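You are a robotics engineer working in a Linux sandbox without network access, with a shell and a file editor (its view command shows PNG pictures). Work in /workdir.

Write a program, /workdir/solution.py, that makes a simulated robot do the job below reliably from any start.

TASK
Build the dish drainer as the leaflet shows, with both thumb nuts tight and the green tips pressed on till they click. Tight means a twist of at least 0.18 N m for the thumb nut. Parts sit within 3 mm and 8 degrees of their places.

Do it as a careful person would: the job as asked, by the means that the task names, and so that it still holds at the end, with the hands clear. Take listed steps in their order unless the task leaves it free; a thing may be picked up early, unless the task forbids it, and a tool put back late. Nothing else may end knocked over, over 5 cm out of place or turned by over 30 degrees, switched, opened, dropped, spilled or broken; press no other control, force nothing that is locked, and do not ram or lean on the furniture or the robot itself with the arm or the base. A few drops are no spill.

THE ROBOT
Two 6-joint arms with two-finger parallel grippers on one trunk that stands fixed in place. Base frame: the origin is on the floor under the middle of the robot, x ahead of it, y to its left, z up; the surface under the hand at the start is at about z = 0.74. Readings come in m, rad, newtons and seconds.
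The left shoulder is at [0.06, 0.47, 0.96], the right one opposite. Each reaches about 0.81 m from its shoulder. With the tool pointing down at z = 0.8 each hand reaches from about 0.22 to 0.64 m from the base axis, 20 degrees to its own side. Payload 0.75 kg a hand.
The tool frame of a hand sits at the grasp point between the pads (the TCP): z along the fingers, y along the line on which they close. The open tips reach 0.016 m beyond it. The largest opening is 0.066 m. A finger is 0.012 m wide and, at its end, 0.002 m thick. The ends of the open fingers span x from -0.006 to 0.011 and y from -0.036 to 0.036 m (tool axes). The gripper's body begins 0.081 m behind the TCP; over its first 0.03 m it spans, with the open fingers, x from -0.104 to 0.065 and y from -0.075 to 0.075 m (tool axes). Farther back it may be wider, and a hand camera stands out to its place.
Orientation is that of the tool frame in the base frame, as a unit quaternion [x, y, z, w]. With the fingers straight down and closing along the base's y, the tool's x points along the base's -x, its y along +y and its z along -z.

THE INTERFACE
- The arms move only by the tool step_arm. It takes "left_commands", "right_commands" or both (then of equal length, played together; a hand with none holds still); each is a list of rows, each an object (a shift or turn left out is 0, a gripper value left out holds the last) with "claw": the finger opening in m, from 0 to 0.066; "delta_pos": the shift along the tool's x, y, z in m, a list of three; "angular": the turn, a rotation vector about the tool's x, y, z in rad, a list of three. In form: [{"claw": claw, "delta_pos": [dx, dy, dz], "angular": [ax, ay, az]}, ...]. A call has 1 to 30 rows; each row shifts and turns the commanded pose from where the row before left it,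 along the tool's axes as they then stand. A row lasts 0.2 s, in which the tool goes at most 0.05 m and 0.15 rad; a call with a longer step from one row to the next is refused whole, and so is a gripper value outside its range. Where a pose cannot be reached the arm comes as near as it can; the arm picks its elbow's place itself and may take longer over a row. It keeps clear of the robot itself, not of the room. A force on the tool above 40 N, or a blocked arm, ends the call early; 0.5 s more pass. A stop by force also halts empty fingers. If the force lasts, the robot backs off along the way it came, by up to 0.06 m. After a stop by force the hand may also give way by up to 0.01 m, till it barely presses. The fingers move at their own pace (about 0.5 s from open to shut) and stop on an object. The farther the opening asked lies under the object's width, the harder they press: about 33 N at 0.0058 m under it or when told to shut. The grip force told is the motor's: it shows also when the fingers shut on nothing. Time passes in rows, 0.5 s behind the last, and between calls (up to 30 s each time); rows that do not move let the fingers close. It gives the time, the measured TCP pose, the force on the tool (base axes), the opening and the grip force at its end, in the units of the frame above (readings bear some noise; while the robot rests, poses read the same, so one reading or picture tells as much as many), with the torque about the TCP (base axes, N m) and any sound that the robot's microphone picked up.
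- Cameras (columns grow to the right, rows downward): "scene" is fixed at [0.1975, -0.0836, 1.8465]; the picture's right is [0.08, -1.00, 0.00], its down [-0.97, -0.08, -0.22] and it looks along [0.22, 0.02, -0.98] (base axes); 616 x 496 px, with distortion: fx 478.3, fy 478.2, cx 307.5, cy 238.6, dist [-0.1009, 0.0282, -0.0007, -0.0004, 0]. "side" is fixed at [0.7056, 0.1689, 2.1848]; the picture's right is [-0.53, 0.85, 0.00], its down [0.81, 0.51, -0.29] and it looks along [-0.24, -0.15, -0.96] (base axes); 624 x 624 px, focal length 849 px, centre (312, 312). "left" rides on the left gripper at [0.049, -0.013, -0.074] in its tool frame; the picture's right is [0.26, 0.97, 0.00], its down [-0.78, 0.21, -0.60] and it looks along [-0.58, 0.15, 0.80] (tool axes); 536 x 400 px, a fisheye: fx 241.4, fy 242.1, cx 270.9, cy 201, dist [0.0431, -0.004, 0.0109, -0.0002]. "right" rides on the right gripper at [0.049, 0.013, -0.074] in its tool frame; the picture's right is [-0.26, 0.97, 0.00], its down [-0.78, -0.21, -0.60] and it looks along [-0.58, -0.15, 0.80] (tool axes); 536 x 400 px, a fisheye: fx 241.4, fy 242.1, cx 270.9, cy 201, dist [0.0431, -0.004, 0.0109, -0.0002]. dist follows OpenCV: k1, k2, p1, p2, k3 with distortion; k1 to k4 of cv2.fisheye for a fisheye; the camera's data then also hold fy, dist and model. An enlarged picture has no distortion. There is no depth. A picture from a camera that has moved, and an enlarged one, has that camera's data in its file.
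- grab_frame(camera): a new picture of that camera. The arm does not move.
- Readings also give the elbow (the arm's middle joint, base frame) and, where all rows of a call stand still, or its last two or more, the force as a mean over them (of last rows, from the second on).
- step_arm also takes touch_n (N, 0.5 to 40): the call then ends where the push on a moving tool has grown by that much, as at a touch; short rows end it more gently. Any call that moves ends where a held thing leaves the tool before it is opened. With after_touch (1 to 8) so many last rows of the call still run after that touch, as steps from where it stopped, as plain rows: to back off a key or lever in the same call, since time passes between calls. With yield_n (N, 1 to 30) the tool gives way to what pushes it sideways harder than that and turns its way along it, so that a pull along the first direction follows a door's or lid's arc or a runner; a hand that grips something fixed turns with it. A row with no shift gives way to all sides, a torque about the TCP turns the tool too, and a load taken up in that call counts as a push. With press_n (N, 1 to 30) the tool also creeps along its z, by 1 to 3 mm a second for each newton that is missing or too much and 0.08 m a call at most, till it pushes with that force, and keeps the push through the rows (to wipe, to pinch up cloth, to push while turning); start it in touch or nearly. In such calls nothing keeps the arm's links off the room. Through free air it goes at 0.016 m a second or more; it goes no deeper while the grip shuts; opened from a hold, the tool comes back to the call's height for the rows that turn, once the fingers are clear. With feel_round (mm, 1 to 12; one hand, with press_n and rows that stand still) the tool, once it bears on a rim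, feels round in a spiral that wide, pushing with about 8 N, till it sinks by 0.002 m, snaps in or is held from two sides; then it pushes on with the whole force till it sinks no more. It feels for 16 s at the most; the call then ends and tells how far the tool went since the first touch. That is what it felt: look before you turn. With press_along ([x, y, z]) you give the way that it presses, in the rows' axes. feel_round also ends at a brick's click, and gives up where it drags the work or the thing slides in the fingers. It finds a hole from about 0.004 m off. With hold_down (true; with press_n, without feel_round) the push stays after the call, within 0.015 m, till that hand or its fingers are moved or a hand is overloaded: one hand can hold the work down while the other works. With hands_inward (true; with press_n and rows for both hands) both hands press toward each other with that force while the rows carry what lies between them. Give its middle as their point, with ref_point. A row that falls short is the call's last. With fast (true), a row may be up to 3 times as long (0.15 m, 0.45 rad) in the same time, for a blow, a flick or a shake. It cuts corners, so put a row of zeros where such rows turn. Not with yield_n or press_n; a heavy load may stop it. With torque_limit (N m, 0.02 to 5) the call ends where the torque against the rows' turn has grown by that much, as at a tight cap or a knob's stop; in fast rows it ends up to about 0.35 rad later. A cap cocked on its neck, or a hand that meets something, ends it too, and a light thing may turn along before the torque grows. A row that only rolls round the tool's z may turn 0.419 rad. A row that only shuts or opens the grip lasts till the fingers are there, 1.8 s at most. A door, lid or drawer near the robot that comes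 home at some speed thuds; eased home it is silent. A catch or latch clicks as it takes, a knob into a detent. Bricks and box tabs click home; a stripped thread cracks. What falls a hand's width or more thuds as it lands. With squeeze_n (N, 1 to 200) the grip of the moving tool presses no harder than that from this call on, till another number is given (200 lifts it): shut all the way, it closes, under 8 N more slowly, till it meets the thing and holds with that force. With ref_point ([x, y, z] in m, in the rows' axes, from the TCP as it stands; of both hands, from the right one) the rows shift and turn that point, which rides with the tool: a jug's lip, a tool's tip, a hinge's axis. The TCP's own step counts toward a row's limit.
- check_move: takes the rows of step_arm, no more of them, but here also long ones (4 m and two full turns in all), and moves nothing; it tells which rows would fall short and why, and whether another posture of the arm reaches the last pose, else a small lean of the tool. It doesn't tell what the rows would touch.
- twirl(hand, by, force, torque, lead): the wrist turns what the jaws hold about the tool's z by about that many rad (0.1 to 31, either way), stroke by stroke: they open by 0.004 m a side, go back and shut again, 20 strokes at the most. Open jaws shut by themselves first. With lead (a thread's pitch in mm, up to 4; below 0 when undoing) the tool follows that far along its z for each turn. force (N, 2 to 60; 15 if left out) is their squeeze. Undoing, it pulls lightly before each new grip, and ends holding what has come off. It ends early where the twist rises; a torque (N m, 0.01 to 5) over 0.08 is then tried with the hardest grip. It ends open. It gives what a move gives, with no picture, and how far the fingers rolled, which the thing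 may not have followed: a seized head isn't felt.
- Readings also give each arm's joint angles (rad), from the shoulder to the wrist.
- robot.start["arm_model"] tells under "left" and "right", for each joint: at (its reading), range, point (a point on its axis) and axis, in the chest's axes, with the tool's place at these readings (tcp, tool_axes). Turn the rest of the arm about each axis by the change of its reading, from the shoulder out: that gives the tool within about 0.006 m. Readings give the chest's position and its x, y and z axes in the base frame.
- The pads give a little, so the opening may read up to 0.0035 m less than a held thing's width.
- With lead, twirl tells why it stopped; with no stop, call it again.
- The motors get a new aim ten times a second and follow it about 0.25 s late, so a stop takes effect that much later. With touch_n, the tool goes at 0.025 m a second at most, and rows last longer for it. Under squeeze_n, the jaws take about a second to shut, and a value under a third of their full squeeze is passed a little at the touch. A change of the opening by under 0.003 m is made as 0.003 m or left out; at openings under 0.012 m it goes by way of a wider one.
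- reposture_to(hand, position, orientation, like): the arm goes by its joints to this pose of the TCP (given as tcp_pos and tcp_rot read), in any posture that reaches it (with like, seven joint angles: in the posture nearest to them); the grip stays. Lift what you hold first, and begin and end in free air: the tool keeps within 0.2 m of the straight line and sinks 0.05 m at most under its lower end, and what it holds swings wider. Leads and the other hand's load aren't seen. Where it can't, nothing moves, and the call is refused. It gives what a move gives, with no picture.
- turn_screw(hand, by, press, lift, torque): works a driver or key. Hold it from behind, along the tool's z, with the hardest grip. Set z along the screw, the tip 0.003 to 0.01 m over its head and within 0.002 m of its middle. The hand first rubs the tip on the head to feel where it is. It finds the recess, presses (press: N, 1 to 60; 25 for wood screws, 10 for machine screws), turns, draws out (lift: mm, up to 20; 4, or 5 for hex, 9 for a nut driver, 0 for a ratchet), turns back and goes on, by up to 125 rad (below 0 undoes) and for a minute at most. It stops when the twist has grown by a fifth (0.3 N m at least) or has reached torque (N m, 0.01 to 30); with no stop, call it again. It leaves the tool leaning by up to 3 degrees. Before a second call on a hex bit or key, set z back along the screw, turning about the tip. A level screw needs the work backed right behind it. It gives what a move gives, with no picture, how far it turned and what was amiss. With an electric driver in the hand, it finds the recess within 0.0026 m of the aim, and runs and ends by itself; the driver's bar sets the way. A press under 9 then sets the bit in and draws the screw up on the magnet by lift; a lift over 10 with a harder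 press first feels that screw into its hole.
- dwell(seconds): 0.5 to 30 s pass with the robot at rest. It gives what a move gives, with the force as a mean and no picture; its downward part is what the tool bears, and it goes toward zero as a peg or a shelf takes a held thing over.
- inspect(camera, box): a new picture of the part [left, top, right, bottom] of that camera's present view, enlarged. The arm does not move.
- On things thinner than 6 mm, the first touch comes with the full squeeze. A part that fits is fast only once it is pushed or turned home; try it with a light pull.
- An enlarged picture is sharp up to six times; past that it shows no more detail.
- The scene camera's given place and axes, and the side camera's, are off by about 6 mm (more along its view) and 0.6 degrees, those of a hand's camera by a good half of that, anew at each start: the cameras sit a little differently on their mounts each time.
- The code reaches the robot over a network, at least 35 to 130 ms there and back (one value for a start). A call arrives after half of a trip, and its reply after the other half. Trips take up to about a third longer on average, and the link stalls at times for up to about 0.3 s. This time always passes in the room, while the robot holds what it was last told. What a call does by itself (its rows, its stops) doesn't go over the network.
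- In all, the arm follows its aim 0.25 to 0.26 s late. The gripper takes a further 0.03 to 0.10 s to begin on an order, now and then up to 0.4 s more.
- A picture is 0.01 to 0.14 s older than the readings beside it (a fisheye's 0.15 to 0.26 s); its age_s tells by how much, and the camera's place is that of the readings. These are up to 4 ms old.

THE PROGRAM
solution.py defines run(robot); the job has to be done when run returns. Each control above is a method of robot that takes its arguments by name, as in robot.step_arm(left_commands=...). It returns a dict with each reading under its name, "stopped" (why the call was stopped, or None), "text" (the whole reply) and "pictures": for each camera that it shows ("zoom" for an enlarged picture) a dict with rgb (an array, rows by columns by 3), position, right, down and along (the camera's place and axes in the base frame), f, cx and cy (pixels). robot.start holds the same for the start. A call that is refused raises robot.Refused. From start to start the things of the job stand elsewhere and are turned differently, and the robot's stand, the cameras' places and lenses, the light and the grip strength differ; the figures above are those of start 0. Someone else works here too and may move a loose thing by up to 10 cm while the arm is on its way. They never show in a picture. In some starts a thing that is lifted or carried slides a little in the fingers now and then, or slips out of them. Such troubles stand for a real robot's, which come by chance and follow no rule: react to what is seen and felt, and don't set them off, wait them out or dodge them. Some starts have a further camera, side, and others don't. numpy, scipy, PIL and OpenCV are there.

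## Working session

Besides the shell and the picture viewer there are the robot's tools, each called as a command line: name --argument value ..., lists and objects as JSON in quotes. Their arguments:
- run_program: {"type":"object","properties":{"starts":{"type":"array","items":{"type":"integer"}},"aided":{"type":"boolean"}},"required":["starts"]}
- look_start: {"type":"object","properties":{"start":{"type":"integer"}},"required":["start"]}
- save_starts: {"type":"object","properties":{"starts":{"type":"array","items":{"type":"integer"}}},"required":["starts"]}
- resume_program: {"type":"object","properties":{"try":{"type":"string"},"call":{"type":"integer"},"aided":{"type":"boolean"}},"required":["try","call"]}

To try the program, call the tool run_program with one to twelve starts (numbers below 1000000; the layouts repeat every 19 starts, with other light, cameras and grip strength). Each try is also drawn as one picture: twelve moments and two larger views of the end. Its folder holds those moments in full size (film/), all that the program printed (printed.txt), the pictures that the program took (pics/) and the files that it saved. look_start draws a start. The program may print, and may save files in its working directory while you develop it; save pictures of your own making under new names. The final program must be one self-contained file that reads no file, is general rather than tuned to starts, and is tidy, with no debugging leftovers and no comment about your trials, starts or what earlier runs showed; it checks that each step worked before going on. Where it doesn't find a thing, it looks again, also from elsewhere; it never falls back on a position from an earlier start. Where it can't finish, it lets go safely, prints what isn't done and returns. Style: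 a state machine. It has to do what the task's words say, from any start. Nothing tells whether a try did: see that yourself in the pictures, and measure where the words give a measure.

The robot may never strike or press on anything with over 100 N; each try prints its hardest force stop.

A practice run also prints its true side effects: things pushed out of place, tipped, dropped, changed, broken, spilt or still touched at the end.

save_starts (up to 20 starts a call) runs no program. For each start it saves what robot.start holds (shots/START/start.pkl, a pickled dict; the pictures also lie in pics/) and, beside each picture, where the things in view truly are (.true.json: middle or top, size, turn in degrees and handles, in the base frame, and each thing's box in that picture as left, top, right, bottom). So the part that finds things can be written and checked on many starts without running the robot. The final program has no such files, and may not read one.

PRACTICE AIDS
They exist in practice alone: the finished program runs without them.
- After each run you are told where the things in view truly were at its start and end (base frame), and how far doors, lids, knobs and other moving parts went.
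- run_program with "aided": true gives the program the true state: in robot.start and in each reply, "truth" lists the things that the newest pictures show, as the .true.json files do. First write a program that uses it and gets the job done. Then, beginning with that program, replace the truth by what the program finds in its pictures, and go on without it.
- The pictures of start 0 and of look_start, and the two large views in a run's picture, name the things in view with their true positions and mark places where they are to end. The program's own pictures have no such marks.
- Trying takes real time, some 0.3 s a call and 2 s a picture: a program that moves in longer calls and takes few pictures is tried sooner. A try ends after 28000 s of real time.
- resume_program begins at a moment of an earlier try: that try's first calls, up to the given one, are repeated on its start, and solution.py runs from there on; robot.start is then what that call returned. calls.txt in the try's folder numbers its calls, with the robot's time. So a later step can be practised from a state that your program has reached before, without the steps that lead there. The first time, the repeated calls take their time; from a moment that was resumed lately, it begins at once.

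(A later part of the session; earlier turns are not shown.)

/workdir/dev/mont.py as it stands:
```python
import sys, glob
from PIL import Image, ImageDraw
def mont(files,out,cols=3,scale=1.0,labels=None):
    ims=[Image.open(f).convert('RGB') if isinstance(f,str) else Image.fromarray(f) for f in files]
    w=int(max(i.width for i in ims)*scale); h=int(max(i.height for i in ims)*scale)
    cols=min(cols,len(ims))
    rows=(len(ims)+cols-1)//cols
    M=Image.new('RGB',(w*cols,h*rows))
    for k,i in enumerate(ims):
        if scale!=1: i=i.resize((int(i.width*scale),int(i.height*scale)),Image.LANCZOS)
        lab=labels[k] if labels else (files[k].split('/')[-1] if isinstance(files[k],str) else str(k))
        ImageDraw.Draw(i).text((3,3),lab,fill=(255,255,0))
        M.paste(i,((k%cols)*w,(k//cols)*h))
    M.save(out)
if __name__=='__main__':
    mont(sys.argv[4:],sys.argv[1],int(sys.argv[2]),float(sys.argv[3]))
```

```bash
cd /workdir; sed -n 330,600p src/h_job.py
```

```text
        self.release(arm, part, self.base, spot, spreads((2, 2, .2), (.2, .2, 3)))
        return self.fetch

    def hand_over(self):
        """Holds out a part that cannot stand, and takes it with the hand that fits it."""
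        part, giver, arm = self.part, self.part.parent, self.arms[self.part.side]
        giver.travel(above(self.relay, .02) @ inv(part.T))
        self.see_held(giver, part, carried=True)
        plan = plan_grasp(arm, part, part.goal(), part.kind)
        if not plan:
            raise Setback(f'the {arm.side} hand has no way to take the {part.name}')
        part.seat = inv(part.holder.pose()) @ plan[1]
        self.pick(arm, part, plan[0], part.kind)
        return self.carry

    # ---- states: fitting a part

    def lean_in(self):
        """Leans a part, dips its low edge into the hole, draws it to the wall and sets it upright."""
        arm, part, lean = self.part.parent, self.part, self.part.kind.lean
        mouth = Mouth.roomiest(arm, part, (0, 5, 0, *lean), (-4, 14, 18))
        arm.travel(mouth.tool(-4, 14, 18))
        self.see_base(arm)
        for attempt in range(6):
            self.sight(mouth, aside=True)
            x = self.world.rng.normal(-.6, .15 * min(attempt + 2 * self.setbacks, 4))
            short, wall = (x - .12 * lean[0], -2), (x + .4, .3, -2.2, *lean)
            arm.slide(mouth.tool(*short, 7, *lean), .005)
            self.sight(mouth, aside=False)
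            note('hover', mouth.offset())
            mouth.push((*short, 7, *lean), (4, (*short, -1.2, *lean), (0, 0, 0)),
                       (2, (*short, -1.4, *lean), (0, 0, -1.5)))
            note('down', mouth.offset())
            mouth.push((*short, -1.4, *lean), (5, wall, (0, 2.5, -1.5)), (1, wall, (0, 2.5, -1.5)))
            note('drag', mouth.offset())
            mouth.push(wall, (4, (0, 0, -3.5, 0, 0), (0, 1, -3)), (3, (0, 0, -7, 0, 0), (0, 0, -3)))
            self.sight(mouth, aside=False)
            note('right', mouth.offset(), attempt)
            if mouth.offset()[2] < -4:
                return self.push_home
            arm.relax()
            arm.slide(above(arm.pose(), .012), .004)
            arm.slide(mouth.tool(-4, 14, 18), .007)
        raise Setback(f'the {part.name} did not find its hole')

    def approach(self):
        """Brings the held part beside its seat, and measures both."""
        arm, part = self.part.parent, self.part
        mouth = Mouth.roomiest(arm, part, (0, 23, 17))
        arm.travel(mouth.tool(0, 23, 17))
        self.see_base(arm)
        self.see_holder(arm, part)
        self.see_held(arm, part, carried=True)
        return arm, part, mouth

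    def lower_in(self):
        """Lowers a part straight into its seat, until all of its foot has passed the mouth."""
        arm, part, mouth = self.approach()
        foot = part.shape.skin[part.shape.skin[:, 2] < MM]
        for attempt in range(6):
            x, y = self.world.rng.normal(size=2) * .2 * min(attempt + 2 * self.setbacks, 5)
            arm.slide(mouth.tool(x, y, 7), .005)
            self.see_held(arm, part)
            note('hover', mouth.offset(), twist_between(mouth.entry(), part.pose(), UP)[3:] / DEG)
            mouth.push((x, y, 7, 0, 0), (6, (x, y, -6, 0, 0), (0, 0, 0)))
            self.see_held(arm, part)
            note('down', mouth.offset(), attempt)
            if at(inv(mouth.entry()) @ part.pose(), foot)[:, 2].max() < -2 * MM:
                return self.push_home
            arm.slide(above(arm.pose(), .012), .004)
        raise Setback(f'the {part.name} did not find its seat')

    def push_home(self):
        """Pushes a part down in short steps, harder where it sticks, until it sits or, if a tip, clicks."""
        arm, part = self.part.parent, self.part
        mouth, force, depth = Mouth(arm, part), 3, part.kind.depth
        while force < (32 if part.kind is TIPS else 16) and mouth.offset()[2] > -depth - 4:
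            before = mouth.offset()[2]
            mouth.push((0, 0, before, 0, 0), (4, (0, 0, max(before - 9, -depth), 0, 0), (0, 0, -force)))
            part.snapped = 'snap' in arm.heard
            self.see_held(arm, part)
            note('home', force, mouth.offset(), arm.force)
            stuck, left = mouth.offset()[2] > before - 1, mouth.offset()[2] + depth
            if part.snapped if part.kind is TIPS else left < (.6 * force if stuck else .8):
                return self.let_go
            force += 4 * stuck
        raise Setback(f'the {part.name} does not go home')

    def start_nut(self):
        """Sets a nut on its stud, with the wrist wound back for the first stroke."""
        arm, nut, mouth = self.approach()
        arm.slide(mouth.tool(0, 0, 12))
        nut.seat = nut.seat @ pose(R=Rz(arm.q[5] + STROKE))
        arm.roll(-STROKE, .4)
        for attempt in range(6):
            x, y = self.world.rng.normal(size=2) * .5 * attempt
            arm.slide(mouth.tool(x, y, 6), .005)
            self.see_held(arm, nut)
            mouth.push((x, y, 6, 0, 0), (6, (x, y, -5, 0, 0), (0, 0, -1)))
            note('on', mouth.offset(), attempt)
            if mouth.offset()[2] < -2.2:
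                return self.turn_nut
        raise Setback('the thumb nut did not find its stud')

    def turn_nut(self):
        """One stroke on a nut. Where the twist rises, it is tightened slowly."""
        arm, nut = self.part.parent, self.part
        height, self.strokes = (nut.pose() - nut.goal())[2, 3], self.strokes + 1
        stopped = arm.roll(STROKE, .3 if height > 3 * MM else .12, torque_limit=.14)
        note('stroke', height / MM, (nut.pose() - nut.goal())[:3, 3] / MM, arm.q[5], arm.width / MM, bool(stopped))
        if stopped and arm.roll(min(arm.q[5] + 1, 2.95), .035, torque_limit=.28):
            note('tight', (nut.pose() - nut.goal())[:3, 3] / MM, arm.q[5], arm.width / MM)
            return self.let_go
        arm.relax()
        self.leave_on_stud(nut)
        if self.strokes > 14:
            raise Setback('the thumb nut does not get tight')
        return self.regrip_nut

    def leave_on_stud(self, nut):
        height = (inv(nut.holder.pose()) @ nut.pose())[2, 3]
        self.world.put(nut, nut.holder, pose(UP * height), spreads((2, 2, .7), 1))

    def regrip_nut(self):
        """Winds the open hand back, and takes the nut anew."""
        arm, nut = self.arms[self.part.side], self.part

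        def grasp():
            T = pose(nut.pose()[:3, 3] + 11 * MM * UP, Rz(yaw_of(arm.pose())) @ Rx(np.pi))
            return T @ pose(-PAD * [.6, 1, 1])

        arm.set_claw(.046)
        if norm((grasp() - arm.pose())[:3, 3]) > 15 * MM:
            arm.travel(above(grasp(), .035))
        arm.roll(-STROKE, .4)
        if not self.see(arm, nut, need=.4):
            raise Setback('the thumb nut is not to be seen on its stud')
        note('regrip', nut.T[:3, 3] / MM, twist_between(grasp(), arm.pose(), grasp()[:3, 3])[:3] / MM)
        arm.slide(grasp(), .003)
        self.grip(arm, nut, NUTS)
        arm.slide(above(arm.pose(), -.002), .003)
        return self.turn_nut

    def let_go(self):
        part = self.part
        self.release(part.parent, part, part.holder, part.seat, spreads((.6, .6, 2), 1))
        return self.check

    def check(self):
        """Sees that the part sits in its place."""
        arm, part = self.arms[self.part.side], self.part
        self.see_base(arm)
        if not self.see(arm, part, [(), (spreads((1, 1, 4), (5, 5, 2)),)], .45, margin=.12):
            raise Setback(f'the {part.name} is not to be seen in its place')
        note('seated', twist_between(part.seat, part.T, part.seat[:3, 3]) * [1e3, 1e3, 1e3, 57, 57, 57])
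        shift, lean = part.misfit()
        if not part.snapped and (shift > (4.5 if part.kind is NUTS else 2.8) * MM or lean > 6 * DEG):
            raise Setback(f'the {part.name} is {shift / MM:.1f} mm and {lean / DEG:.0f} degrees off its place')
        part.fitted = True
        return self.choose

    # ---- states: after a setback

    def recover(self):
        """Backs both hands off, and goes on from where the part is now."""
        part = self.part
        if part and part.parent in self.world.arms:
            arm = part.parent
            if part.kind is NUTS and part.misfit()[0] < 9 * MM:
                self.leave_on_stud(part)
            elif arm.width < 1.2 * MM:
                self.world.attach(part, self.table)
        for arm in self.arms.values():
            arm.relax()
            if arm.claw == 0 and not self.world.children(arm):
                arm.set_claw(min(max(arm.width + 14 * MM, .03), .066))
            if arm.pose()[2, 3] < .96:
                arm.lift(.04)
        if part is None:
            for arm in self.arms.values():
                self.park(arm)
            self.overview = self.robot.grab_frame(camera='scene')['pictures']['scene']
            return self.survey
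        if part.parent not in self.world.arms:
            return self.search
        self.see_held(part.parent, part, carried=True)
        return self.carry

    def search(self):
        """Looks for the part where it was last, then round about, then over the whole table."""
        part = self.part
        last = part.middle()
        places = [np.array([x, y, .76]) for x in (.33, .55) for y in np.linspace(-.5, .5, 5)]
        places.sort(key=lambda place: norm(place - last))
        for place, yaw in [(last, 0), (last, 45)] + [(place, 0) for place in places]:
            side = part.side if abs(place[1]) < .1 else 'left' if place[1] > 0 else 'right'
            arm, centre = self.hand(side), np.r_[place[:2], .76]
            arm.travel(arm.raised(arm.viewpoint(centre, .3, facing(-5, -yaw * arm.sign)), 0))
            view = arm.look()
            for board in (self.base, *self.trays.values()):
                if norm(board.middle() - centre) < .25:
                    self.see_board(arm, board, view)
            if place is last and self.see(arm, part, [(), (spreads(3, 4),)], .55):
                if part.parent is part.holder and (part.snapped or part.kind is NUTS):
                    return self.check if part.snapped else self.regrip_nut
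                return self.choose
            if self.spot(arm, centre):
                return self.choose
        self.setbacks = PATIENCE
        raise Setback(f'the {part.name} is nowhere to be seen')

    def spot(self, arm, centre):
        """Takes a close look at the likeliest sightings of the part. Tells whether one was right."""
        part = self.part
        parent, before = part.parent, part.T
        view = arm.look(centre + disc(SEARCHED, 0), margin=1.1)
        for support, T in itertools.islice(self.sightings(view, part, centre), 3):
            self.world.put(part, support, inv(support.pose()) @ T, spreads((3, 3, 1.5), (1, 1, 5)),
                           pose(at(T, part.shape.middle())))
            if self.see(arm, part, need=.62):
                return True
        self.world.put(part, parent, before, spreads(2, 2))
        return False

    # ---- states: the end

    def give_up(self):
        """Sets down what a hand still holds, on the freest spot nearby."""
        for arm in self.arms.values():
            for part in self.world.children(arm):
                T = pose(UP * (TABLE + .03 - at(part.pose(), part.shape.skin)[:, 2].min())) @ arm.pose()
                spots = [pose((x, y, 0)) @ T for x in np.arange(-.16, .05, .02) for y in np.arange(-.2, .21, .02)]
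                spots = [P for P in spots if P[0, 3] > .27 and strain(arm, P) < np.inf]
                arm.travel(max(spots, default=T, key=lambda P: self.world.clearance(
                    [(part.shape, above(P, .015) @ part.T), (arm.shape, above(P, .015))], [arm, part])))
                arm.slide(above(arm.pose(), -.032), .004)
                self.release(arm, part, self.table, inv(self.table.T) @ part.pose(), spreads(5, 5))
        return self.finish

    def finish(self):
        """Takes the hands clear."""
        for arm in self.arms.values():
            if arm.claw == 0:
                arm.set_claw(.066)
            self.park(arm)


def run(robot):
    job = Job(robot)
    state = job.survey
    while state:
        state = job.step(state)
    missing = [part.name for part in job.parts if not part.fitted]
    print('Not fitted: ' + ', '.join(missing) if missing else 'The dish drainer is built.')


def note(*words):
    pass
```

```bash
cd /workdir; cat dev/dbg.py dev/o.sh dev/ov.py dev/st.py; python3 dev/st.py 031
```

```text
import sys; sys.path.insert(0,'/workdir/dev')
import lib, numpy as np, cv2, pickle
from lib import *
from PIL import Image
from mont import mont
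np.set_printoptions(precision=2, suppress=True, linewidth=170)
LAST={}; FITS=[]
_fit=lib.fit_shape
def fit_spy(view,shape,T,hulls,about,spread,rng):
    r=_fit(view,shape,T,hulls,about,spread,rng)
    LAST.update(view=view,shape=shape,T=T,hulls=hulls,about=about,r=r,S=spread); FITS.append(dict(LAST))
    return r
lib.fit_shape=fit_spy
def overlay(im,view,shape,T,hulls=(),col=None,sc=1):
    o=Outline(view,shape,T,hulls)
    if not len(o.uv): return im
    off,cl=o.offsets(2.5)
    for u,d,c in zip(o.uv,off,cl):
        u=(u+.5)*sc-.5
        cv2.circle(im,(int(u[0]*16),int(u[1]*16)),13,col or ((0,255,255) if abs(d)<1 and c>.25 else (255,0,0)),-1,cv2.LINE_AA,4)
    return im
def canvas(view,sc=1):
    return np.ascontiguousarray(cv2.resize(view.rgb.astype(np.uint8),None,fx=sc,fy=sc,interpolation=cv2.INTER_CUBIC))
def last_overlay(im=None,sc=1):
    L=LAST; im=canvas(L['view'],sc) if im is None else im
    T=L['T'] if L['r'][0] is None else twisted(L['T'],L['r'][0],L['about'])
    return overlay(im,L['view'],L['shape'],T,L['hulls'],sc=sc)
def last_text():
    r=LAST['r']
    return 'none' if r[0] is None else 'sh %.2f d %s %s'%(r[2],(r[0][:3]*1e3).round(1),(r[0][3:]/DEG).round(1))
def xyy(T): return '(%.1f %.1f %.1f | %.2f tilt %.2f)'%(*(T[:3,3]*1e3),yaw_of(T)/DEG,np.arccos(min(1,abs(T[2,2])))/DEG)
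class Rec:
    def __init__(s,robot): s.r=robot; s.start=robot.start; s.Refused=robot.Refused; s.log=[('start',{},robot.start)]; s.n=0; s.last=robot.start
    def __getattr__(s,k):
        f=getattr(s.r,k)
        def g(**kw):
            r=f(**kw); s.log.append((k,kw,r)); s.n+=1
            if 'clock' in r: s.last=r
            x=[l for l in r.get('text','').splitlines() if not l.startswith(('left','right','clock','chest','stops so far'))] if k not in('inspect','grab_frame') else []
            if x: lib.note('  TEXT',k,x)
            return r
        return g
    def mark(s,*a): s.log.append(('mark',a,None))
    def save(s): pickle.dump(s.log,open('log.pkl','wb'))
def facing(tilt=0,yaw=0): return Rz(yaw*DEG)@Ry(-tilt*DEG)@DOWN
LAY={'L':[('hoop%d'%k,'HOOP',mm(-90+44*k,-60,-15)) for k in range(5)]+[('cup','CUP',mm(-55,80,0)),('div','DIVIDER',mm(59.5,79.5,-15,Rz(np.pi/2)@Ry(-2.5*DEG)))],
 'R':[('peg%d'%k,'PEG',mm(-85,-95+62*k,-15)) for k in range(4)]+[('tip%d'%k,'TIP',mm(-28,-105+58*k,0)) for k in range(4)]+[('post0','POST',mm(30,40,-15)),('post1','POST',mm(30,100,-15)),('nut0','NUT',mm(30,-100,0)),('nut1','NUT',mm(30,-35,0)),('rail','RAIL',mm(90,0,8,Rz(np.pi/2)))]}
def setup(robot):
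    w=World(); A={s:Arm(robot,w,s) for s in('left','right')}
    p=robot.start['pictures']['scene']; cam=w.add(Body('scene',None,None,camera_pose(p)),spreads((6,6,9),.6)); v=View(p,cam); B={}
    for n,sh,y,z in(('base',BASE,0,765),('L',TRAY,320,760),('R',TRAY,-320,760)):
        if n!='base': y+=B['base'].T[1,3]/MM
        B[n]=w.add(Body(n,sh,None,mm(450,y,z,Rz(-np.pi/2))),spreads((60,60,.3),(.02,.02,7)))
        w.observe(v,B[n],need=.3); w.loosen(B[n],spreads((4,4,0),(0,0,.5)))
    for t in LAY:
        for n,sh,T in LAY[t]: B[n]=w.add(Body(n,getattr(lib,sh),B[t],T),spreads((2,2,.2),(1,1,2)))
    return w,A,B

class Lab:
    def __init__(s,robot):
        s.robot=Rec(robot); s.w,s.A,s.B=setup(s.robot); s.f=open('out.txt','w'); s.ims=[]; s.L,s.R=s.A['left'],s.A['right']
    def P(s,*a): print('%.0f'%s.robot.last['clock'],*a,file=s.f,flush=True)
    def see(s,a,names,zoom=None,slack=None,keep=True):
        v=a.look(zoom); im=canvas(v)
        for n in names:
            ok=s.w.observe(v,s.B[n],.4,slack if n==names[-1] else None); last_overlay(im)
            if keep or not ok: s.P(a.side,n,ok,last_text(),xyy(s.B[n].pose()))
        if keep: s.ims.append(im)
    def at(s,a,pt,dist,tilt,yaw):
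        R=facing(tilt,yaw); T=pose(pt-R[:,2]*dist,R)
        if a.reading_for(T) is None: return False
        a.go(T,rest=2); return True
    def calib(s,a):
        g=a.sign; b=s.B['base'].pose()[:3,3]; t='L' if g>0 else 'R'
        for dx,dy,d,ti,ya in((.02,.06,.2,25,-30*g),(0,.1,.17,0,50*g),(0,.08,.17,15,-80*g),(.0,.03,.15,35,-45*g)):
            if s.at(a,b+[dx,dy*g,0],d,ti,ya): s.see(a,['base'],keep=False)
        for ti,ya in((30,0),(0,0)):
            if s.at(a,s.B[t].pose()[:3,3]+[.02,0,0],.22,ti,ya): s.see(a,[t],keep=False)
    def pts(s,n): return at(s.B[n].pose(),s.B[n].shape.edges[:,:3])
    def end(s):
        s.robot.save()
        for k in range(0,len(s.ims),12): mont(s.ims[k:k+12],'m%d.png'%(k//12),4,.9)

import os,glob,traceback,time
class Dev:
    """Runs the job's states with logging, overlays and resumable snapshots."""
    def __init__(s,robot,resume=None):
        s.robot=Rec(robot); s.f=open('out.txt','w'); s.ims=[]; s.n0=0; lib.note=s.P; s.keep=True
        os.makedirs('snap',exist_ok=True); os.makedirs('ov',exist_ok=True); s.nim=0
        s.no=int(os.getcwd().split('start')[-1].split('_')[0].split('-')[0])
        if resume:
            if isinstance(resume,list): resume=next(r for r in resume if r[0].split('start')[1].split('_')[0]==str(s.no))
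            run,n=resume; s.job,s.state=load_snap(run,n); s.n0=n; s.bind(s.robot)
        else: s.job=Job(s.robot); s.state='survey'
        obs=World.observe
        def spy(w,view,body,*a,**k):
            FITS.clear(); ok=obs(w,view,body,*a,**k); name='%03d'%s.nim; s.nim+=1
            sc=[f['r'][2]-.05*min(i,1)-.03*i for i,f in enumerate(FITS)]; b=int(np.argmax(sc)); LAST.update(FITS[b])
            s.P('  see',name,view.camera.name[0],body.name,'OK' if ok else 'NO',last_text(),*(['k%d'%b,np.array([f['r'][2] for f in FITS])] if len(FITS)>1 else []))
            cv2.imwrite('ov/%s.jpg'%name,last_overlay()[...,::-1],[1,85])
            if LAST['r'][2]<.7 or s.nim%6==0: save_fit('ov/%s.pkl'%name,body.name)
            return ok
        World.observe=spy
    def bind(s,r):
        s.job.robot=r
        for a in s.job.arms.values(): a.robot=r
    def P(s,*a): print('%.0f'%s.robot.last['clock'],*[('%.4g'%x if isinstance(x,float) else x) for x in a],file=s.f,flush=True)
    def snap(s,name):
        n=s.n0+s.robot.n; s.bind(None); save_snap((s.job,name),'snap/%04d.pkl'%n); s.bind(s.robot)
        s.P('== call',n,name,getattr(s.job.part,'name',''))
    def go(s,until=lambda job,name:False):
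        state=getattr(s.job,s.state) if s.state else None
        while state:
            s.state=state.__name__; s.snap(s.state)
            if until(s.job,s.state): return
            state=s.job.step(state) if hasattr(s.job,'step') else state()
        s.state=None; s.snap(None)
    def guard(s,f):
        try: f()
        except Exception: s.P(traceback.format_exc()[-900:])

def tw(A,B,p=None): return twist_between(A,B,A[:3,3] if p is None else p)*[1e3,1e3,1e3,57.3,57.3,57.3]

def save_fit(path,name):
    import copy
    L=dict(LAST); v=copy.copy(L['view']); v.blurred={}; v.camera=None; L['png']=cv2.imencode('.png',v.rgb.astype(np.uint8))[1]; v.rgb=None; L['view']=v; L['name']=name
    L['shape']=Shape(L['shape'].edges.astype(np.float32),L['shape'].hulls); pickle.dump(L,open(path,'wb'))
def load_fit(path):
    L=pickle.load(open(path,'rb')); L['view'].rgb=cv2.imdecode(L['png'],1).astype(np.float32); L['shape'].edges=L['shape'].edges.astype(float); return L

class SnapOut(pickle.Pickler):
    def persistent_id(s,o):
        if isinstance(o,(Shape,Kind)):
            for k,v in vars(lib).items():
                if v is o: return k
        if isinstance(o,np.ndarray) and o.ndim==3 and o.size>100000: return 'NONE'
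class SnapIn(pickle.Unpickler):
    def persistent_load(s,k): return getattr(lib,k,None)
def save_snap(o,path):
    with open(path,'wb') as f: SnapOut(f).dump(o)
def load_snap(run,n): return SnapIn(open('/workdir/runs/%s/snap/%04d.pkl'%(run,n),'rb')).load()
#!/bin/bash
# o.sh RUN [from-pattern] : condensed log
f=/workdir/runs/$1/out.txt
sed -n "/${2:-call}/,\$p" $f | grep -v -e " left \[" | grep -v -E "see .* OK sh (0.[89]|1.0)" | sed 's/  */ /g; s/\[ /[/g' | cut -c1-${3:-130}
import sys,cv2; sys.path.insert(0,'/workdir/dev'); from mont import mont
run=sys.argv[1]; ims=[cv2.imread('/workdir/runs/%s/ov/%03d.jpg'%(run,int(k)))[...,::-1].copy() for k in sys.argv[2:]]
mont(ims,'/workdir/pics/m.png',min(4,len(ims)),.7 if len(ims)>3 else .9)
import sys,re,glob,numpy as np,collections
np.set_printoptions(precision=1,suppress=True,linewidth=170)
S=collections.defaultdict(list); SH=collections.defaultdict(list); A=collections.defaultdict(list)
for f in sorted(glob.glob('/workdir/runs/%s_start*/out.txt'%sys.argv[1])):
    st=part=None
    for l in open(f):
        m=re.match(r'\d+ == call \d+ (\w+) ?(.*)',l)
        if m: st,part=m.groups(); continue
        m=re.match(r'\d+ seated \[(.*)\]',l)
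        if m: S[part].append(np.array(m[1].split(),float))
        m=re.match(r'\d+ +see \d+ \w (.*) (OK|NO) sh ([\d.]+)',l)
        if m: SH[(m[1],st if m[1]!='base' else '')].append(float(m[3]))
        m=re.match(r'\d+ (right|down|on) \[.*\] (\d+)$',l)
        if m: A[part].append(int(m[2]))
for k,v in S.items(): v=np.array(v); print('%-10s'%k,len(v),'mean',v.mean(0),'min',v.min(0),'max',v.max(0))
print('; '.join('%s/%s %d: %.2f %.2f %.2f'%(*k,len(v),min(v),np.percentile(v,10),np.median(v)) for k,v in sorted(SH.items())))
print({k:np.bincount(v).tolist() for k,v in A.items()})
post       22 mean [-0.2 -0.3 -0.5 -0.1 -0.1  0.1] min [-0.4 -0.8 -1.5 -0.3 -0.5 -0.8] max [0.3 0.2 0.6 0.  0.3 1.4]
rail       10 mean [-0.1  0.1 -0.7  0.2  0.3  0. ] min [-1.5 -0.3 -1.1 -0.   0.1 -0.1] max [ 0.8  0.4 -0.2  0.4  0.5  0.1]
thumb nut  20 mean [ 0.1 -0.6  1.8  0.7  0.3  0.2] min [-2.7 -1.9 -0.  -1.4 -1.8 -0.4] max [1.6 0.5 2.9 4.1 3.1 0.9]
cup        10 mean [-0.1  0.1 -0.2  0.2  0.   0.1] min [-0.6 -0.4 -0.4  0.1 -0.1 -0.1] max [ 0.4  0.6 -0.   0.3  0.1  0.2]
divider    10 mean [-0.7 -0.1  1.3  0.9 -0.  -0.1] min [-1.  -0.3  1.1  0.6 -0.3 -0.5] max [-0.3  0.2  1.7  1.2  0.2  0.8]
hoop       47 mean [-0.5  0.  -0.6 -0.1  0.2  0. ] min [-1.4 -0.6 -1.3 -0.2 -0.2 -0.3] max [0.3 0.7 0.  0.1 3.7 0.3]
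peg        36 mean [-0.4  0.1 -0.5 -0.1 -0.  -0. ] min [-1.6 -0.5 -1.2 -0.7 -0.2 -0.3] max [0.4 0.7 0.4 0.2 0.2 0.1]
tip        36 mean [ 0.3  0.6  0.7  0.1  0.4 -0. ] min [-0.4 -0.1 -0.6 -0.7  0.1 -0.4] max [1.1 1.8 1.8 0.7 0.9 0.2]
base/ 833: 0.49 0.71 0.92; cup/check 10: 0.90 0.93 0.95; cup/fetch 40: 0.84 0.88 0.96; cup/lean_in 30: 0.86 0.89 0.94; cup/lower_in 10: 0.96 0.98 0.99; cup/push_home 10: 0.89 0.93 0.94; cup/stand 10: 0.84 0.89 0.94; divider/check 10: 0.79 0.81 0.90; divider/fetch 20: 0.74 0.83 0.88; divider/hand_over 30: 0.76 0.80 0.84; divider/lower_in 30: 0.75 0.77 0.80; divider/push_home 75: 0.59 0.64 0.73; hoop/check 47: 0.72 0.86 0.91; hoop/fetch 95: 0.83 0.88 0.92; hoop/lean_in 375: 0.68 0.86 0.93; hoop/push_home 50: 0.82 0.84 0.88; hoop/recover 8: 0.90 0.91 0.93; hoop/search 2: 0.44 0.44 0.45; peg/check 36: 0.55 0.62 0.70; peg/fetch 72: 0.81 0.88 0.92; peg/lean_in 108: 0.42 0.59 0.72; peg/lower_in 36: 0.55 0.60 0.72; peg/push_home 101: 0.45 0.59 0.73; post/check 22: 0.80 0.84 0.89; post/fetch 46: 0.87 0.88 0.94; post/lean_in 182: 0.35 0.74 0.87; post/push_home 35: 0.69 0.75 0.87; post/recover 9: 0.76 0.82 0.86; post/start_nut 20: 0.52 0.62 0.93; rail/check 10: 0.82 0.84 0.89; rail/fetch 24: 0.70 0.83 0.93; rail/lower_in 144: 0.71 0.76 0.84; rail/push_home 25: 0.68 0.76 0.89; rail/recover 10: 0.72 0.75 0.87; rail/search 1: 0.79 0.79 0.79; thumb nut/check 20: 0.67 0.74 0.81; thumb nut/fetch 60: 0.49 0.67 0.78; thumb nut/regrip_nut 153: 0.13 0.63 0.76; thumb nut/search 12: 0.74 0.75 0.82; thumb nut/stand 10: 0.55 0.56 0.70; thumb nut/start_nut 55: 0.52 0.64 0.78; tip/check 36: 0.77 0.91 1.00; tip/fetch 73: 0.01 0.83 0.93; tip/lower_in 110: 0.68 0.77 0.84; tip/push_home 171: 0.68 0.76 0.84; tip/search 2: 0.07 0.16 0.51; tray/search 13: 0.57 0.74 0.90; tray/survey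 48: 0.69 0.79 0.82
{'post': [27, 9, 6, 6, 5, 5], 'rail': [18, 11, 9, 9, 7, 7], 'thumb nut': [20, 3, 3, 3, 3, 3], 'cup': [10], 'divider': [10], 'hoop': [55, 22, 17, 13, 10, 8], 'peg': [36], 'tip': [36, 1]}
```

```bash
cd /workdir; dev/o.sh 031_start1 call 150 | head -150
```

```text
0 == call 0 survey 
43 see 012 r tray OK sh 0.76 d [-1.1 -0.2 -0.5] [-0. -0.2 0.1] k0 [0.76 0.76]
43 == call 23 choose 
43 == call 23 shift_base post
55 pins [0.93 0.82 1.8 ] [0.1 0.4 0.7]
55 == call 29 drag_base post
56 left 47.35 [-0.9 -0.9 2.4] 0.058 [-0.79 -14.54 -8.74 -0.18 -1.38 2.4 ]
58 left 42.77 [9.4 12.6 -0.1] 0.058 [4.61 -23.57 8.28 -2.22 9.18 27.74]
58 left 32.88 [9.9 12.6 -0.4] 0.058 [5.19 -24.29 8.67 4.35 15.34 39.96]
59 left 21.11 [8.4 10.6 2.4] 0.058 [5.62 -27.13 12.92 8.59 7.19 51.12]
60 left 8.675 [8.7 10.9 0.4] 0.058 [5.8 -25. 8.02 6.69 10.57 58.52]
61 left 2.005 [8.9 11.1 0.5] 0.058 [5.16 -26.55 9.59 6.5 9.94 62.25]
66 base [0.13 1.67 -0.05 0. -0. 0.55]
66 == call 39 choose post
66 == call 39 fetch post
66 grasp [6.01 -0. 79.55] 45
75 at [-0. -0.27 0.37 -0.13 -0.02 0.1 ]
79 held [0.57 0.34 0.77 -0.14 0.56 -0.46] 13 33.1
79 == call 46 carry post
79 == call 46 lean_in post
90 hover [-1.76 -0.81 6.37]
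93 down [-0.63 -3.01 -1.16]
95 drag [0.25 0.2 -2.07]
98 right [0.16 0.39 -11.88] 0
98 == call 56 push_home post
100 home 3 [-1.03 0.12 -18.68] [0.2 -0.4 5.3]
100 == call 58 let_go post
106 == call 61 check post
106 see 023 r base OK sh 0.77 d [-0.9 0.8 0.3] [-0.1 -0.1 0. ] k0 [0.77 0.82]
106 seated [-0.22 -0.39 -0.83 -0.26 -0.54 0.11]
106 == call 63 choose post
106 == call 63 fetch post
106 grasp [0. 2.5 81. ] 0
116 at [0.62 -0.19 -0.04 -0.03 -0.11 0.05]
119 held [-2.45 -2.68 0.8 -2.39 3.22 2.45] 13 32.6
119 == call 70 carry post
119 == call 70 lean_in post
125 see 029 r post OK sh 0.79 d [0.1 1.3 0.6] [1.8 1.1 -1.9]
129 see 030 r post NO sh 0.35 d [0.1 0.3 0.1] [-0.6 0. 0.2]
129 hover [-3.91 -2.03 6.08]
131 down [-0.61 -2.43 -1.51]
134 drag [0.21 0.21 -1.48]
136 see 031 r post OK sh 0.57 d [0.3 -0.3 -0.4] [0.1 0.4 0.1]
136 right [-0.57 0.88 -8.46] 0
136 == call 79 push_home post
138 see 032 r post OK sh 0.69 d [-0. 0.1 0.6] [-0.2 0.5 0.7]
138 home 3 [1.26 0.51 -14.99] [0.3 -0.5 7.5]
140 see 033 r post OK sh 0.70 d [0. 0.1 0.2] [-0. 0.1 0.3]
140 home 3 [1.48 0.26 -16.59] [1.8 0.8 8.6]
142 see 034 r post OK sh 0.69 d [0. -0.4 -0.2] [0.5 0.1 0.2]
142 home 3 [0.73 0.59 -17. ] [2.8 3.3 3.2]
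142 == call 85 let_go post
149 == call 88 check post
149 seated [-0.18 -0.47 -1.34 0.02 0.22 -0.03]
149 == call 90 choose post
149 == call 90 fetch rail
149 grasp [-30.43 0. 17.27] 15
156 at [1.6 -0.6 0.38 0.01 0.19 0.35]
160 held [3.51 0.43 -0.35 1.2 -0.27 -0.64] 22.7 33
160 == call 97 carry rail
160 == call 97 lower_in rail
168 hover [-0.03 -0.38 7.68] [0.15 -0.39 0.27]
170 down [1.26 -0.81 0.4 ] 0
173 hover [-0.44 0.04 8.27] [-0.18 -0.07 0.07]
176 down [1.55 -0.87 -2.28] 1
176 == call 109 push_home rail
178 home 3 [0.36 -1.09 -10.91] [8.9 9.7 2.3]
180 home 3 [3.28 -4.16 -12.01] [5.8 5.5 12.2]
182 see 047 r rail OK sh 0.68 d [-1.3 -8.2 3.7] [7.5 -1.7 -1.2]
182 home 3 [4.51 -4.27 -11.97] [1.4 2.6 14. ]
184 see 048 r rail OK sh 0.71 d [-1. -8.8 2.9] [7.2 -1.2 -1.1]
184 home 7 [3.41 -4.23 -12.18] [-1.2 -0.6 15.8]
186 see 049 r rail OK sh 0.78 d [-1.7 -10.2 2.2] [7.7 -1.7 -1.3]
186 home 11 [4.17 -3.89 -12.31] [3.1 2.9 17.2]
189 see 050 r rail OK sh 0.77 d [-2.2 -10.5 0.6] [7.6 -1.7 -1.3]
189 home 15 [3.31 -3.72 -12.8 ] [0.2 2.3 19.4]
189 == call 121 let_go rail
192 == call 124 check rail
192 see 051 r base NO sh 0.49 d [-5.5 1.7 -1.2] [-0.1 -0.2 0.1] k1 [0.35 0.49 0.49 0.49]
192 SETBACK check the base is not to be seen
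192 == call 125 recover rail
197 == call 128 search rail
203 see 052 r base OK sh 0.79 d [-0.6 -0. 0.4] [0. -0.1 -0.1] k0 [0.79 0.8 ]
203 see 053 r rail OK sh 0.79 d [0.8 13. -0.6] [0.7 -4.3 -3.9] k1 [0.23 0.79]
203 == call 131 choose rail
203 == call 131 fetch rail
203 grasp [-33.33 0. 16.78] 30
210 at [1.03 -0.68 -0.63 -0.12 -0.13 -0.07]
214 see 055 r rail OK sh 0.70 d [1.9 2.4 -1.5] [-1.8 2.2 0.7]
214 held [-0.19 -0. -0.44 -1.63 -2.19 -0.83] 23 33
214 == call 138 carry rail
214 == call 138 lower_in rail
218 see 058 r rail OK sh 0.77 d [-0.2 -0.1 -0.7] [-0. -0.2 -0.4]
218 hover [-0.2 -3.01 7.44] [-0.04 -0.55 -0.31]
221 see 059 r rail OK sh 0.78 d [-0.4 -0.9 -0.4] [0.4 -0.3 -0.3]
221 down [1.8 -2.21 -0.73] 0
224 hover [0.23 0.46 4.78] [-0.05 -0.07 0.25]
227 see 061 r rail OK sh 0.76 d [-0.4 -0.7 -0.4] [0.5 -0.2 -0. ]
227 down [2.13 -1.25 -0.81] 1
230 see 062 r rail OK sh 0.76 d [-0.1 -0.3 -0.5] [-0.1 0.1 0.1]
230 hover [-0.77 -3.55 4.81] [0.24 -0.08 -0.07]
232 see 063 r rail OK sh 0.72 d [-0.1 -0.4 -0.2] [0.5 -0. 0.1]
232 down [1.6 -2.3 -0.94] 2
235 see 064 r rail OK sh 0.72 d [-0.1 -0.2 -0.6] [-0.2 0.1 0. ]
235 hover [0.9 -2.29 8.28] [0.26 -0.24 0.26]
238 see 065 r rail OK sh 0.71 d [-0.1 -0. -0.6] [0.1 -0. 0. ]
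238 down [1.88 -0.96 -0.65] 3
242 see 066 r rail OK sh 0.76 d [-0.2 -0.3 -0.4] [0.2 -0. -0. ]
242 hover [-1.71 -0.46 5.56] [-0.25 0.08 -0.15]
244 see 067 r rail OK sh 0.74 d [-0.2 -0.4 -0.4] [0.1 -0. 0.1]
244 down [-0.24 -0.93 -0.85] 4
248 see 068 r rail OK sh 0.74 d [-0. -0.1 -0.7] [-0.1 0.1 0.1]
248 hover [-1.4 -0.46 6.75] [0.14 0.12 0.11]
250 see 069 r rail OK sh 0.75 d [-0.1 -0.3 -0.5] [-0. 0.1 0.1]
250 down [0.2 -2.54 -0.99] 5
252 SETBACK lower_in the rail did not find its seat
252 == call 171 recover rail
256 see 070 r rail OK sh 0.72 d [-0.1 -0.2 -0.8] [0. 0.1 -0. ]
256 == call 175 carry rail
256 == call 175 lower_in rail
261 see 073 r rail OK sh 0.72 d [-0.1 -0.1 -0.5] [-0.1 0. 0.1]
261 hover [0.21 -0.57 8.22] [0.06 0.1 -0.09]
264 see 074 r rail OK sh 0.73 d [0. 0.5 -0.3] [-0.3 0.1 0.2]
264 down [2.74 -0.33 -0.68] 0
267 see 075 r rail OK sh 0.76 d [-0.1 -0.1 -0.1] [0. -0. 0.]
267 hover [-2.55 -2.04 6.25] [-0.05 0.13 0.06]
269 see 076 r rail OK sh 0.77 d [-0. 0.1 -0.2] [-0.2 0.1 0.1]
269 down [0.95 -2.61 -0.49] 1
273 see 077 r rail OK sh 0.77 d [-0.1 0.1 -0.4] [-0.1 0. 0.1]
273 hover [-2.71 0.03 7.9 ] [0.33 -0.06 -0.15]
275 see 078 r rail OK sh 0.77 d [-0.1 0.3 -0.3] [-0.2 -0. 0. ]
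275 down [-2.17 -0.36 -0.65] 2
279 hover [-2.38 2.19 7.67] [-0. -0.03 0.07]
281 see 080 r rail OK sh 0.79 d [0. 0.3 -0. ] [-0.3 0. 0.1]
281 down [0.4 0.96 -0.58] 3
285 hover [-0.29 -1.82 9.62] [0.15 -0.25 -0.11]
287 see 082 r rail OK sh 0.78 d [0. 0.3 -0.1] [-0.3 0. 0. ]
287 down [1.24 -1.83 -0.61] 4
290 hover [-2.35 -0.19 6.28] [-0.16 0.11 -0. ]
293 see 084 r rail OK sh 0.79 d [-0. 0.2 -0.1] [-0. -0. 0.]
293 down [-0.13 -1.8 -0.83] 5
295 SETBACK lower_in the rail did not find its seat
295 == call 208 recover rail
299 see 085 r rail OK sh 0.78 d [0. -0.2 -0.3] [-0.2 0.1 0. ]
299 == call 212 carry rail
299 == call 212 lower_in rail
304 see 088 r rail OK sh 0.78 d [-0.1 0.1 0.1] [-0. -0.1 -0.1]
304 hover [-0.23 -1.44 8.45] [-0.05 -0. -0.1 ]
306 down [3.37 -0.74 -0.66] 0
310 see 090 r rail OK sh 0.79 d [0.1 0.3 0. ] [0. -0. 0.]
```

```bash
cd /workdir; sed -n '/== call 97 lower_in/,/== call 131/p' runs/031_start1/out.txt | cut -c1-150; python3 dev/ov.py 031_start1 38 39 40 41 42 43 44 45 46 47 51 53
```

```text
160 == call 97 lower_in rail
165   see 039 r base OK sh 0.93 d [-0.5  0.  -0.2] [ 0.  -0.1 -0. ]
165   see 040 r rail OK sh 0.92 d [-0.2 -0.1 -0.1] [ 0.1 -0.1  0. ]
168   see 041 r rail OK sh 0.90 d [-0.  -0.1  0.2] [-0.2 -0.1 -0.2]
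168 hover [-0.03 -0.38  7.68] [ 0.15 -0.39  0.27]
170   see 042 r rail OK sh 0.89 d [-0.  -0.2 -0. ] [-0.2 -0.  -0.1]
170 down [ 1.26 -0.81  0.4 ] 0
173   see 043 r rail OK sh 0.92 d [0.  0.1 0.2] [ 0.  -0.1 -0.1]
173 hover [-0.44  0.04  8.27] [-0.18 -0.07  0.07]
176   see 044 r rail OK sh 0.89 d [-0.  -0.2  0.3] [ 0.2 -0.1 -0. ]
176 down [ 1.55 -0.87 -2.28] 1
176 == call 109 push_home rail
178   see 045 r rail OK sh 0.89 d [-0.5 -3.6  3. ] [ 5.6 -1.4 -0.8]
178 home 3 [  0.36  -1.09 -10.91] [8.9 9.7 2.3]
180   see 046 r rail OK sh 0.83 d [-1.1 -6.9  4.6] [ 7.1 -1.8 -0.9]
180 home 3 [  3.28  -4.16 -12.01] [ 5.8  5.5 12.2]
182   see 047 r rail OK sh 0.68 d [-1.3 -8.2  3.7] [ 7.5 -1.7 -1.2]
182 home 3 [  4.51  -4.27 -11.97] [ 1.4  2.6 14. ]
184   see 048 r rail OK sh 0.71 d [-1.  -8.8  2.9] [ 7.2 -1.2 -1.1]
184 home 7 [  3.41  -4.23 -12.18] [-1.2 -0.6 15.8]
186   see 049 r rail OK sh 0.78 d [ -1.7 -10.2   2.2] [ 7.7 -1.7 -1.3]
186 home 11 [  4.17  -3.89 -12.31] [ 3.1  2.9 17.2]
189   see 050 r rail OK sh 0.77 d [ -2.2 -10.5   0.6] [ 7.6 -1.7 -1.3]
189 home 15 [  3.31  -3.72 -12.8 ] [ 0.2  2.3 19.4]
189 == call 121 let_go rail
192 == call 124 check rail
192   see 051 r base NO sh 0.49 d [-5.5  1.7 -1.2] [-0.1 -0.2  0.1] k1 [0.35 0.49 0.49 0.49]
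192 SETBACK check the base is not to be seen
192 == call 125 recover rail
197 == call 128 search rail
203   see 052 r base OK sh 0.79 d [-0.6 -0.   0.4] [ 0.  -0.1 -0.1] k0 [0.79 0.8 ]
203   see 053 r rail OK sh 0.79 d [ 0.8 13.  -0.6] [ 0.7 -4.3 -3.9] k1 [0.23 0.79]
203 == call 131 choose rail
```

View /workdir/pics/m.png

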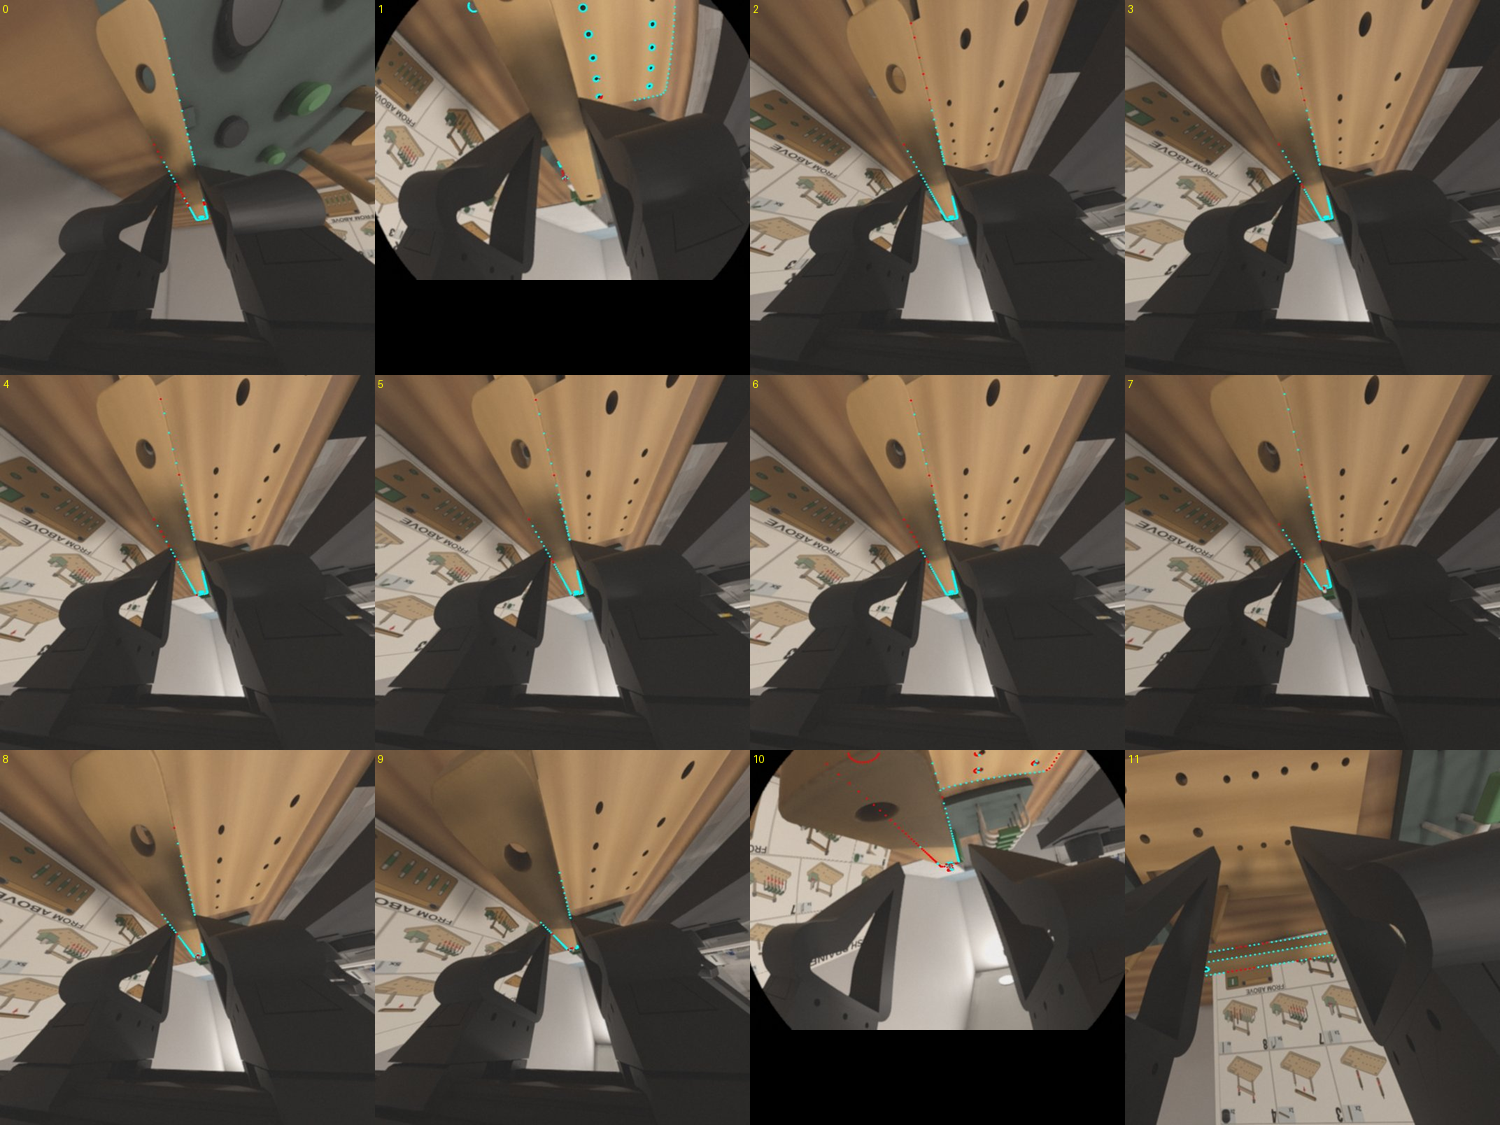

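```bash
cd /workdir; sed -n '/== call 6[0-9] fetch/,$p' runs/031_start17/out.txt | sed 's/  */ /g; s/\[ /[/g' | cut -c1-130 | head -90
```

```text
(no output)
```

```bash
cd /workdir; for s in 18 15 5; do echo "--- $s"; grep -E "call .* (fetch|lean_in) hoop|grasp|held|hover|down|drag |right |SETBACK" runs/031_start$s/out.txt | sed -n '/fetch hoop/,/fetch peg/p' | sed 's/  */ /g; s/\[ /[/g' | cut -c1-100 | head -48; done
```

```text
--- 18
678 == call 389 fetch hoop
683 grasp [0. 2.5 99. ] 0
694 held [1.41 0.17 0.01 0.43 0.08 -0.01] 10.9 32.4
694 == call 397 lean_in hoop
704 hover [0.15 -1.43 5.9 ]
706 down [-0.21 -1.4 -2.31]
709 drag [-0.21 0.21 -2.81]
712 right [3.03 0.64 -0.6 ] 0
720 hover [-0.78 -2.54 6.48]
722 down [-1.01 -1.03 -3.82]
725 drag [-0.15 -0.14 -2.33]
728 right [4.31 0.68 -0.35] 1
736 hover [0.79 -1.29 5.58]
738 down [-1.18 -1.16 -4.32]
741 drag [-0.37 -0.14 -2.79]
743 right [3.37 0.31 -0.37] 2
752 hover [-0.28 -2.04 7.35]
754 down [-0.52 -0.96 -3.35]
757 drag [-0.58 0.31 -2.53]
759 right [4.83 1.3 -0.6 ] 3
768 hover [-0.24 -2.18 7.38]
770 down [-0.97 -0.99 -3.29]
773 drag [-0.05 0.22 -2.14]
775 right [3.82 -0.3 -0.65] 4
784 hover [-0.41 -1.79 6.97]
786 down [-1.26 -0.86 -2.67]
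789 drag [-0.84 0.28 -2.39]
792 right [3.52 0.87 -0.86] 5
796 SETBACK lean_in the hoop did not find its hole
801 == call 463 lean_in hoop
807 hover [-0.67 -1.68 5.76]
809 down [-1.47 -0.87 -2.77]
812 drag [-0.8 0.92 -2.38]
814 right [3.17 0.23 -0.29] 0
823 hover [0.21 -1.41 6.08]
825 down [-0.9 -1.13 -2.29]
828 drag [-0.43 0.13 -2.73]
830 right [4.7 0.89 -0.53] 1
839 hover [-1.21 -1.86 7.64]
841 down [-1.3 -1.25 -2.04]
844 drag [-0.24 0.29 -2.21]
846 right [3.66 0.52 -0.4 ] 2
855 hover [-0.86 -1.05 7.74]
857 down [-0.78 -1.52 -2.09]
860 drag [-0.13 0.36 -2.18]
862 right [3.41 0.25 -0.42] 3
870 hover [-1.83 -1.61 8.07]
873 down [-1.2 -0.63 -2.23]
--- 15
772 == call 441 fetch hoop
777 grasp [0. 1.53 99.18] 5
788 held [-0.1 0.58 -1.39 0.36 -0. -0.13] 10.8 33.5
788 == call 449 lean_in hoop
798 hover [-0.67 -2.03 3.78]
800 down [-0.05 -2.11 -1.32]
803 drag [0.13 0.79 -2.82]
805 right [4.91 1.24 -0.87] 0
814 hover [-1.15 -1.74 4.61]
817 down [-0.05 -0.64 -4.31]
819 drag [-0.18 0.23 -3.48]
822 right [3.48 0.37 -0.9 ] 1
830 hover [1.82 -2.75 5.57]
833 down [-0.32 -0.49 -4.01]
835 drag [0.03 1.09 -2.45]
838 right [4.81 1.03 -1.06] 2
846 hover [0.02 -2.87 6.94]
849 down [1.29 -2.25 -1.3 ]
851 drag [0.24 1.48 -2.44]
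854 right [4.87 0.55 -1.09] 3
862 hover [-0.38 -2.97 6.59]
865 down [-0.63 -1.67 -1.71]
867 drag [0.36 1.54 -2.79]
870 right [4.13 0.73 -0.88] 4
878 hover [0.12 -1.65 6.54]
881 down [0.05 -0.65 -2.8 ]
884 drag [0.48 0.66 -3.21]
886 right [3.68 0.39 -0.88] 5
891 SETBACK lean_in the hoop did not find its hole
896 == call 515 lean_in hoop
902 hover [-0.34 -1.41 5.16]
904 down [-0.54 -1.77 -1.69]
907 drag [0.64 0.99 -2.41]
909 right [2.26 -0.99 -0.87] 0
918 hover [0.11 -2.96 5.7 ]
920 down [0.35 -2.62 -1.31]
923 drag [0.74 1.19 -1.65]
925 right [4.38 0.56 -0.49] 1
934 hover [-0.53 -2.73 7.54]
937 down [-0.25 -0.16 -3.66]
939 drag [-0.07 1.27 -2.75]
942 right [4.1 0.16 -0.53] 2
950 hover [-0.62 -3.2 7.09]
953 down [0.67 -2.38 -1.17]
956 drag [0.7 1.23 -2.04]
958 right [3.55 0.11 -0.8 ] 3
967 hover [0.27 -2.3 6.58]
969 down [-0.71 -0.86 -1.23]
--- 5
754 == call 435 fetch hoop
759 grasp [0. 2.5 99. ] 0
770 held [-0.16 0.16 -0.69 0.6 -0.52 -0.15] 11 25.2
770 == call 443 lean_in hoop
777 hover [1.3 -0.91 7.35]
779 down [0.25 -1.31 -2.97]
782 drag [0.05 0.16 -1.99]
784 right [5.54 3.48 -0.46] 0
793 hover [1.18 -0.62 6.72]
795 down [-0.77 -0.91 -3.13]
798 drag [0. 1.38 -3.05]
800 right [4.6 0.3 -0.18] 1
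809 hover [-0.2 -1.72 7.6 ]
811 down [-0.31 -1.05 -2.68]
814 drag [-0.3 1.35 -2.31]
816 right [4.47 2.65 -0.33] 2
825 hover [-0.13 -1.81 6.58]
827 down [-0.6 -1.38 -1.64]
830 drag [0.29 1.9 -2.56]
832 right [3.55 0.35 -0.02] 3
841 hover [0.4 -0.99 7.11]
843 down [-0.35 -2. -1.63]
846 drag [0.79 1.7 -1.93]
848 right [3.23 1.09 -0.35] 4
857 hover [0.63 -1.01 6.39]
859 down [-0.72 -0.96 -2.99]
862 drag [0.02 1.01 -1.73]
864 right [2.43 1.6 -0.46] 5
869 SETBACK lean_in the hoop did not find its hole
874 == call 509 lean_in hoop
880 hover [0.06 -2.33 6.52]
882 down [-1.42 0.22 -3.84]
884 drag [-0.58 0.92 -3.91]
887 right [-0.11 0.32 -10.08] 0
894 == call 525 fetch hoop
894 grasp [0. 2.5 99. ] 0
905 held [-1.08 0.15 0.93 0.58 -0.24 0.09] 11 26.4
905 == call 532 lean_in hoop
912 hover [0.19 -1.37 6.31]
914 down [-0.52 -1.15 -3.18]
917 drag [-0.49 0.01 -2.84]
919 right [-0.27 -1.09 -8.38] 0
926 == call 548 fetch hoop
926 grasp [0. 2.5 99. ] 0
937 held [-1.82 0.18 0.27 0.62 -0.08 0.16] 11 26.4
937 == call 555 lean_in hoop
944 hover [1.64 -1.16 5.7 ]
947 down [-0.15 -1.17 -2.57]
```

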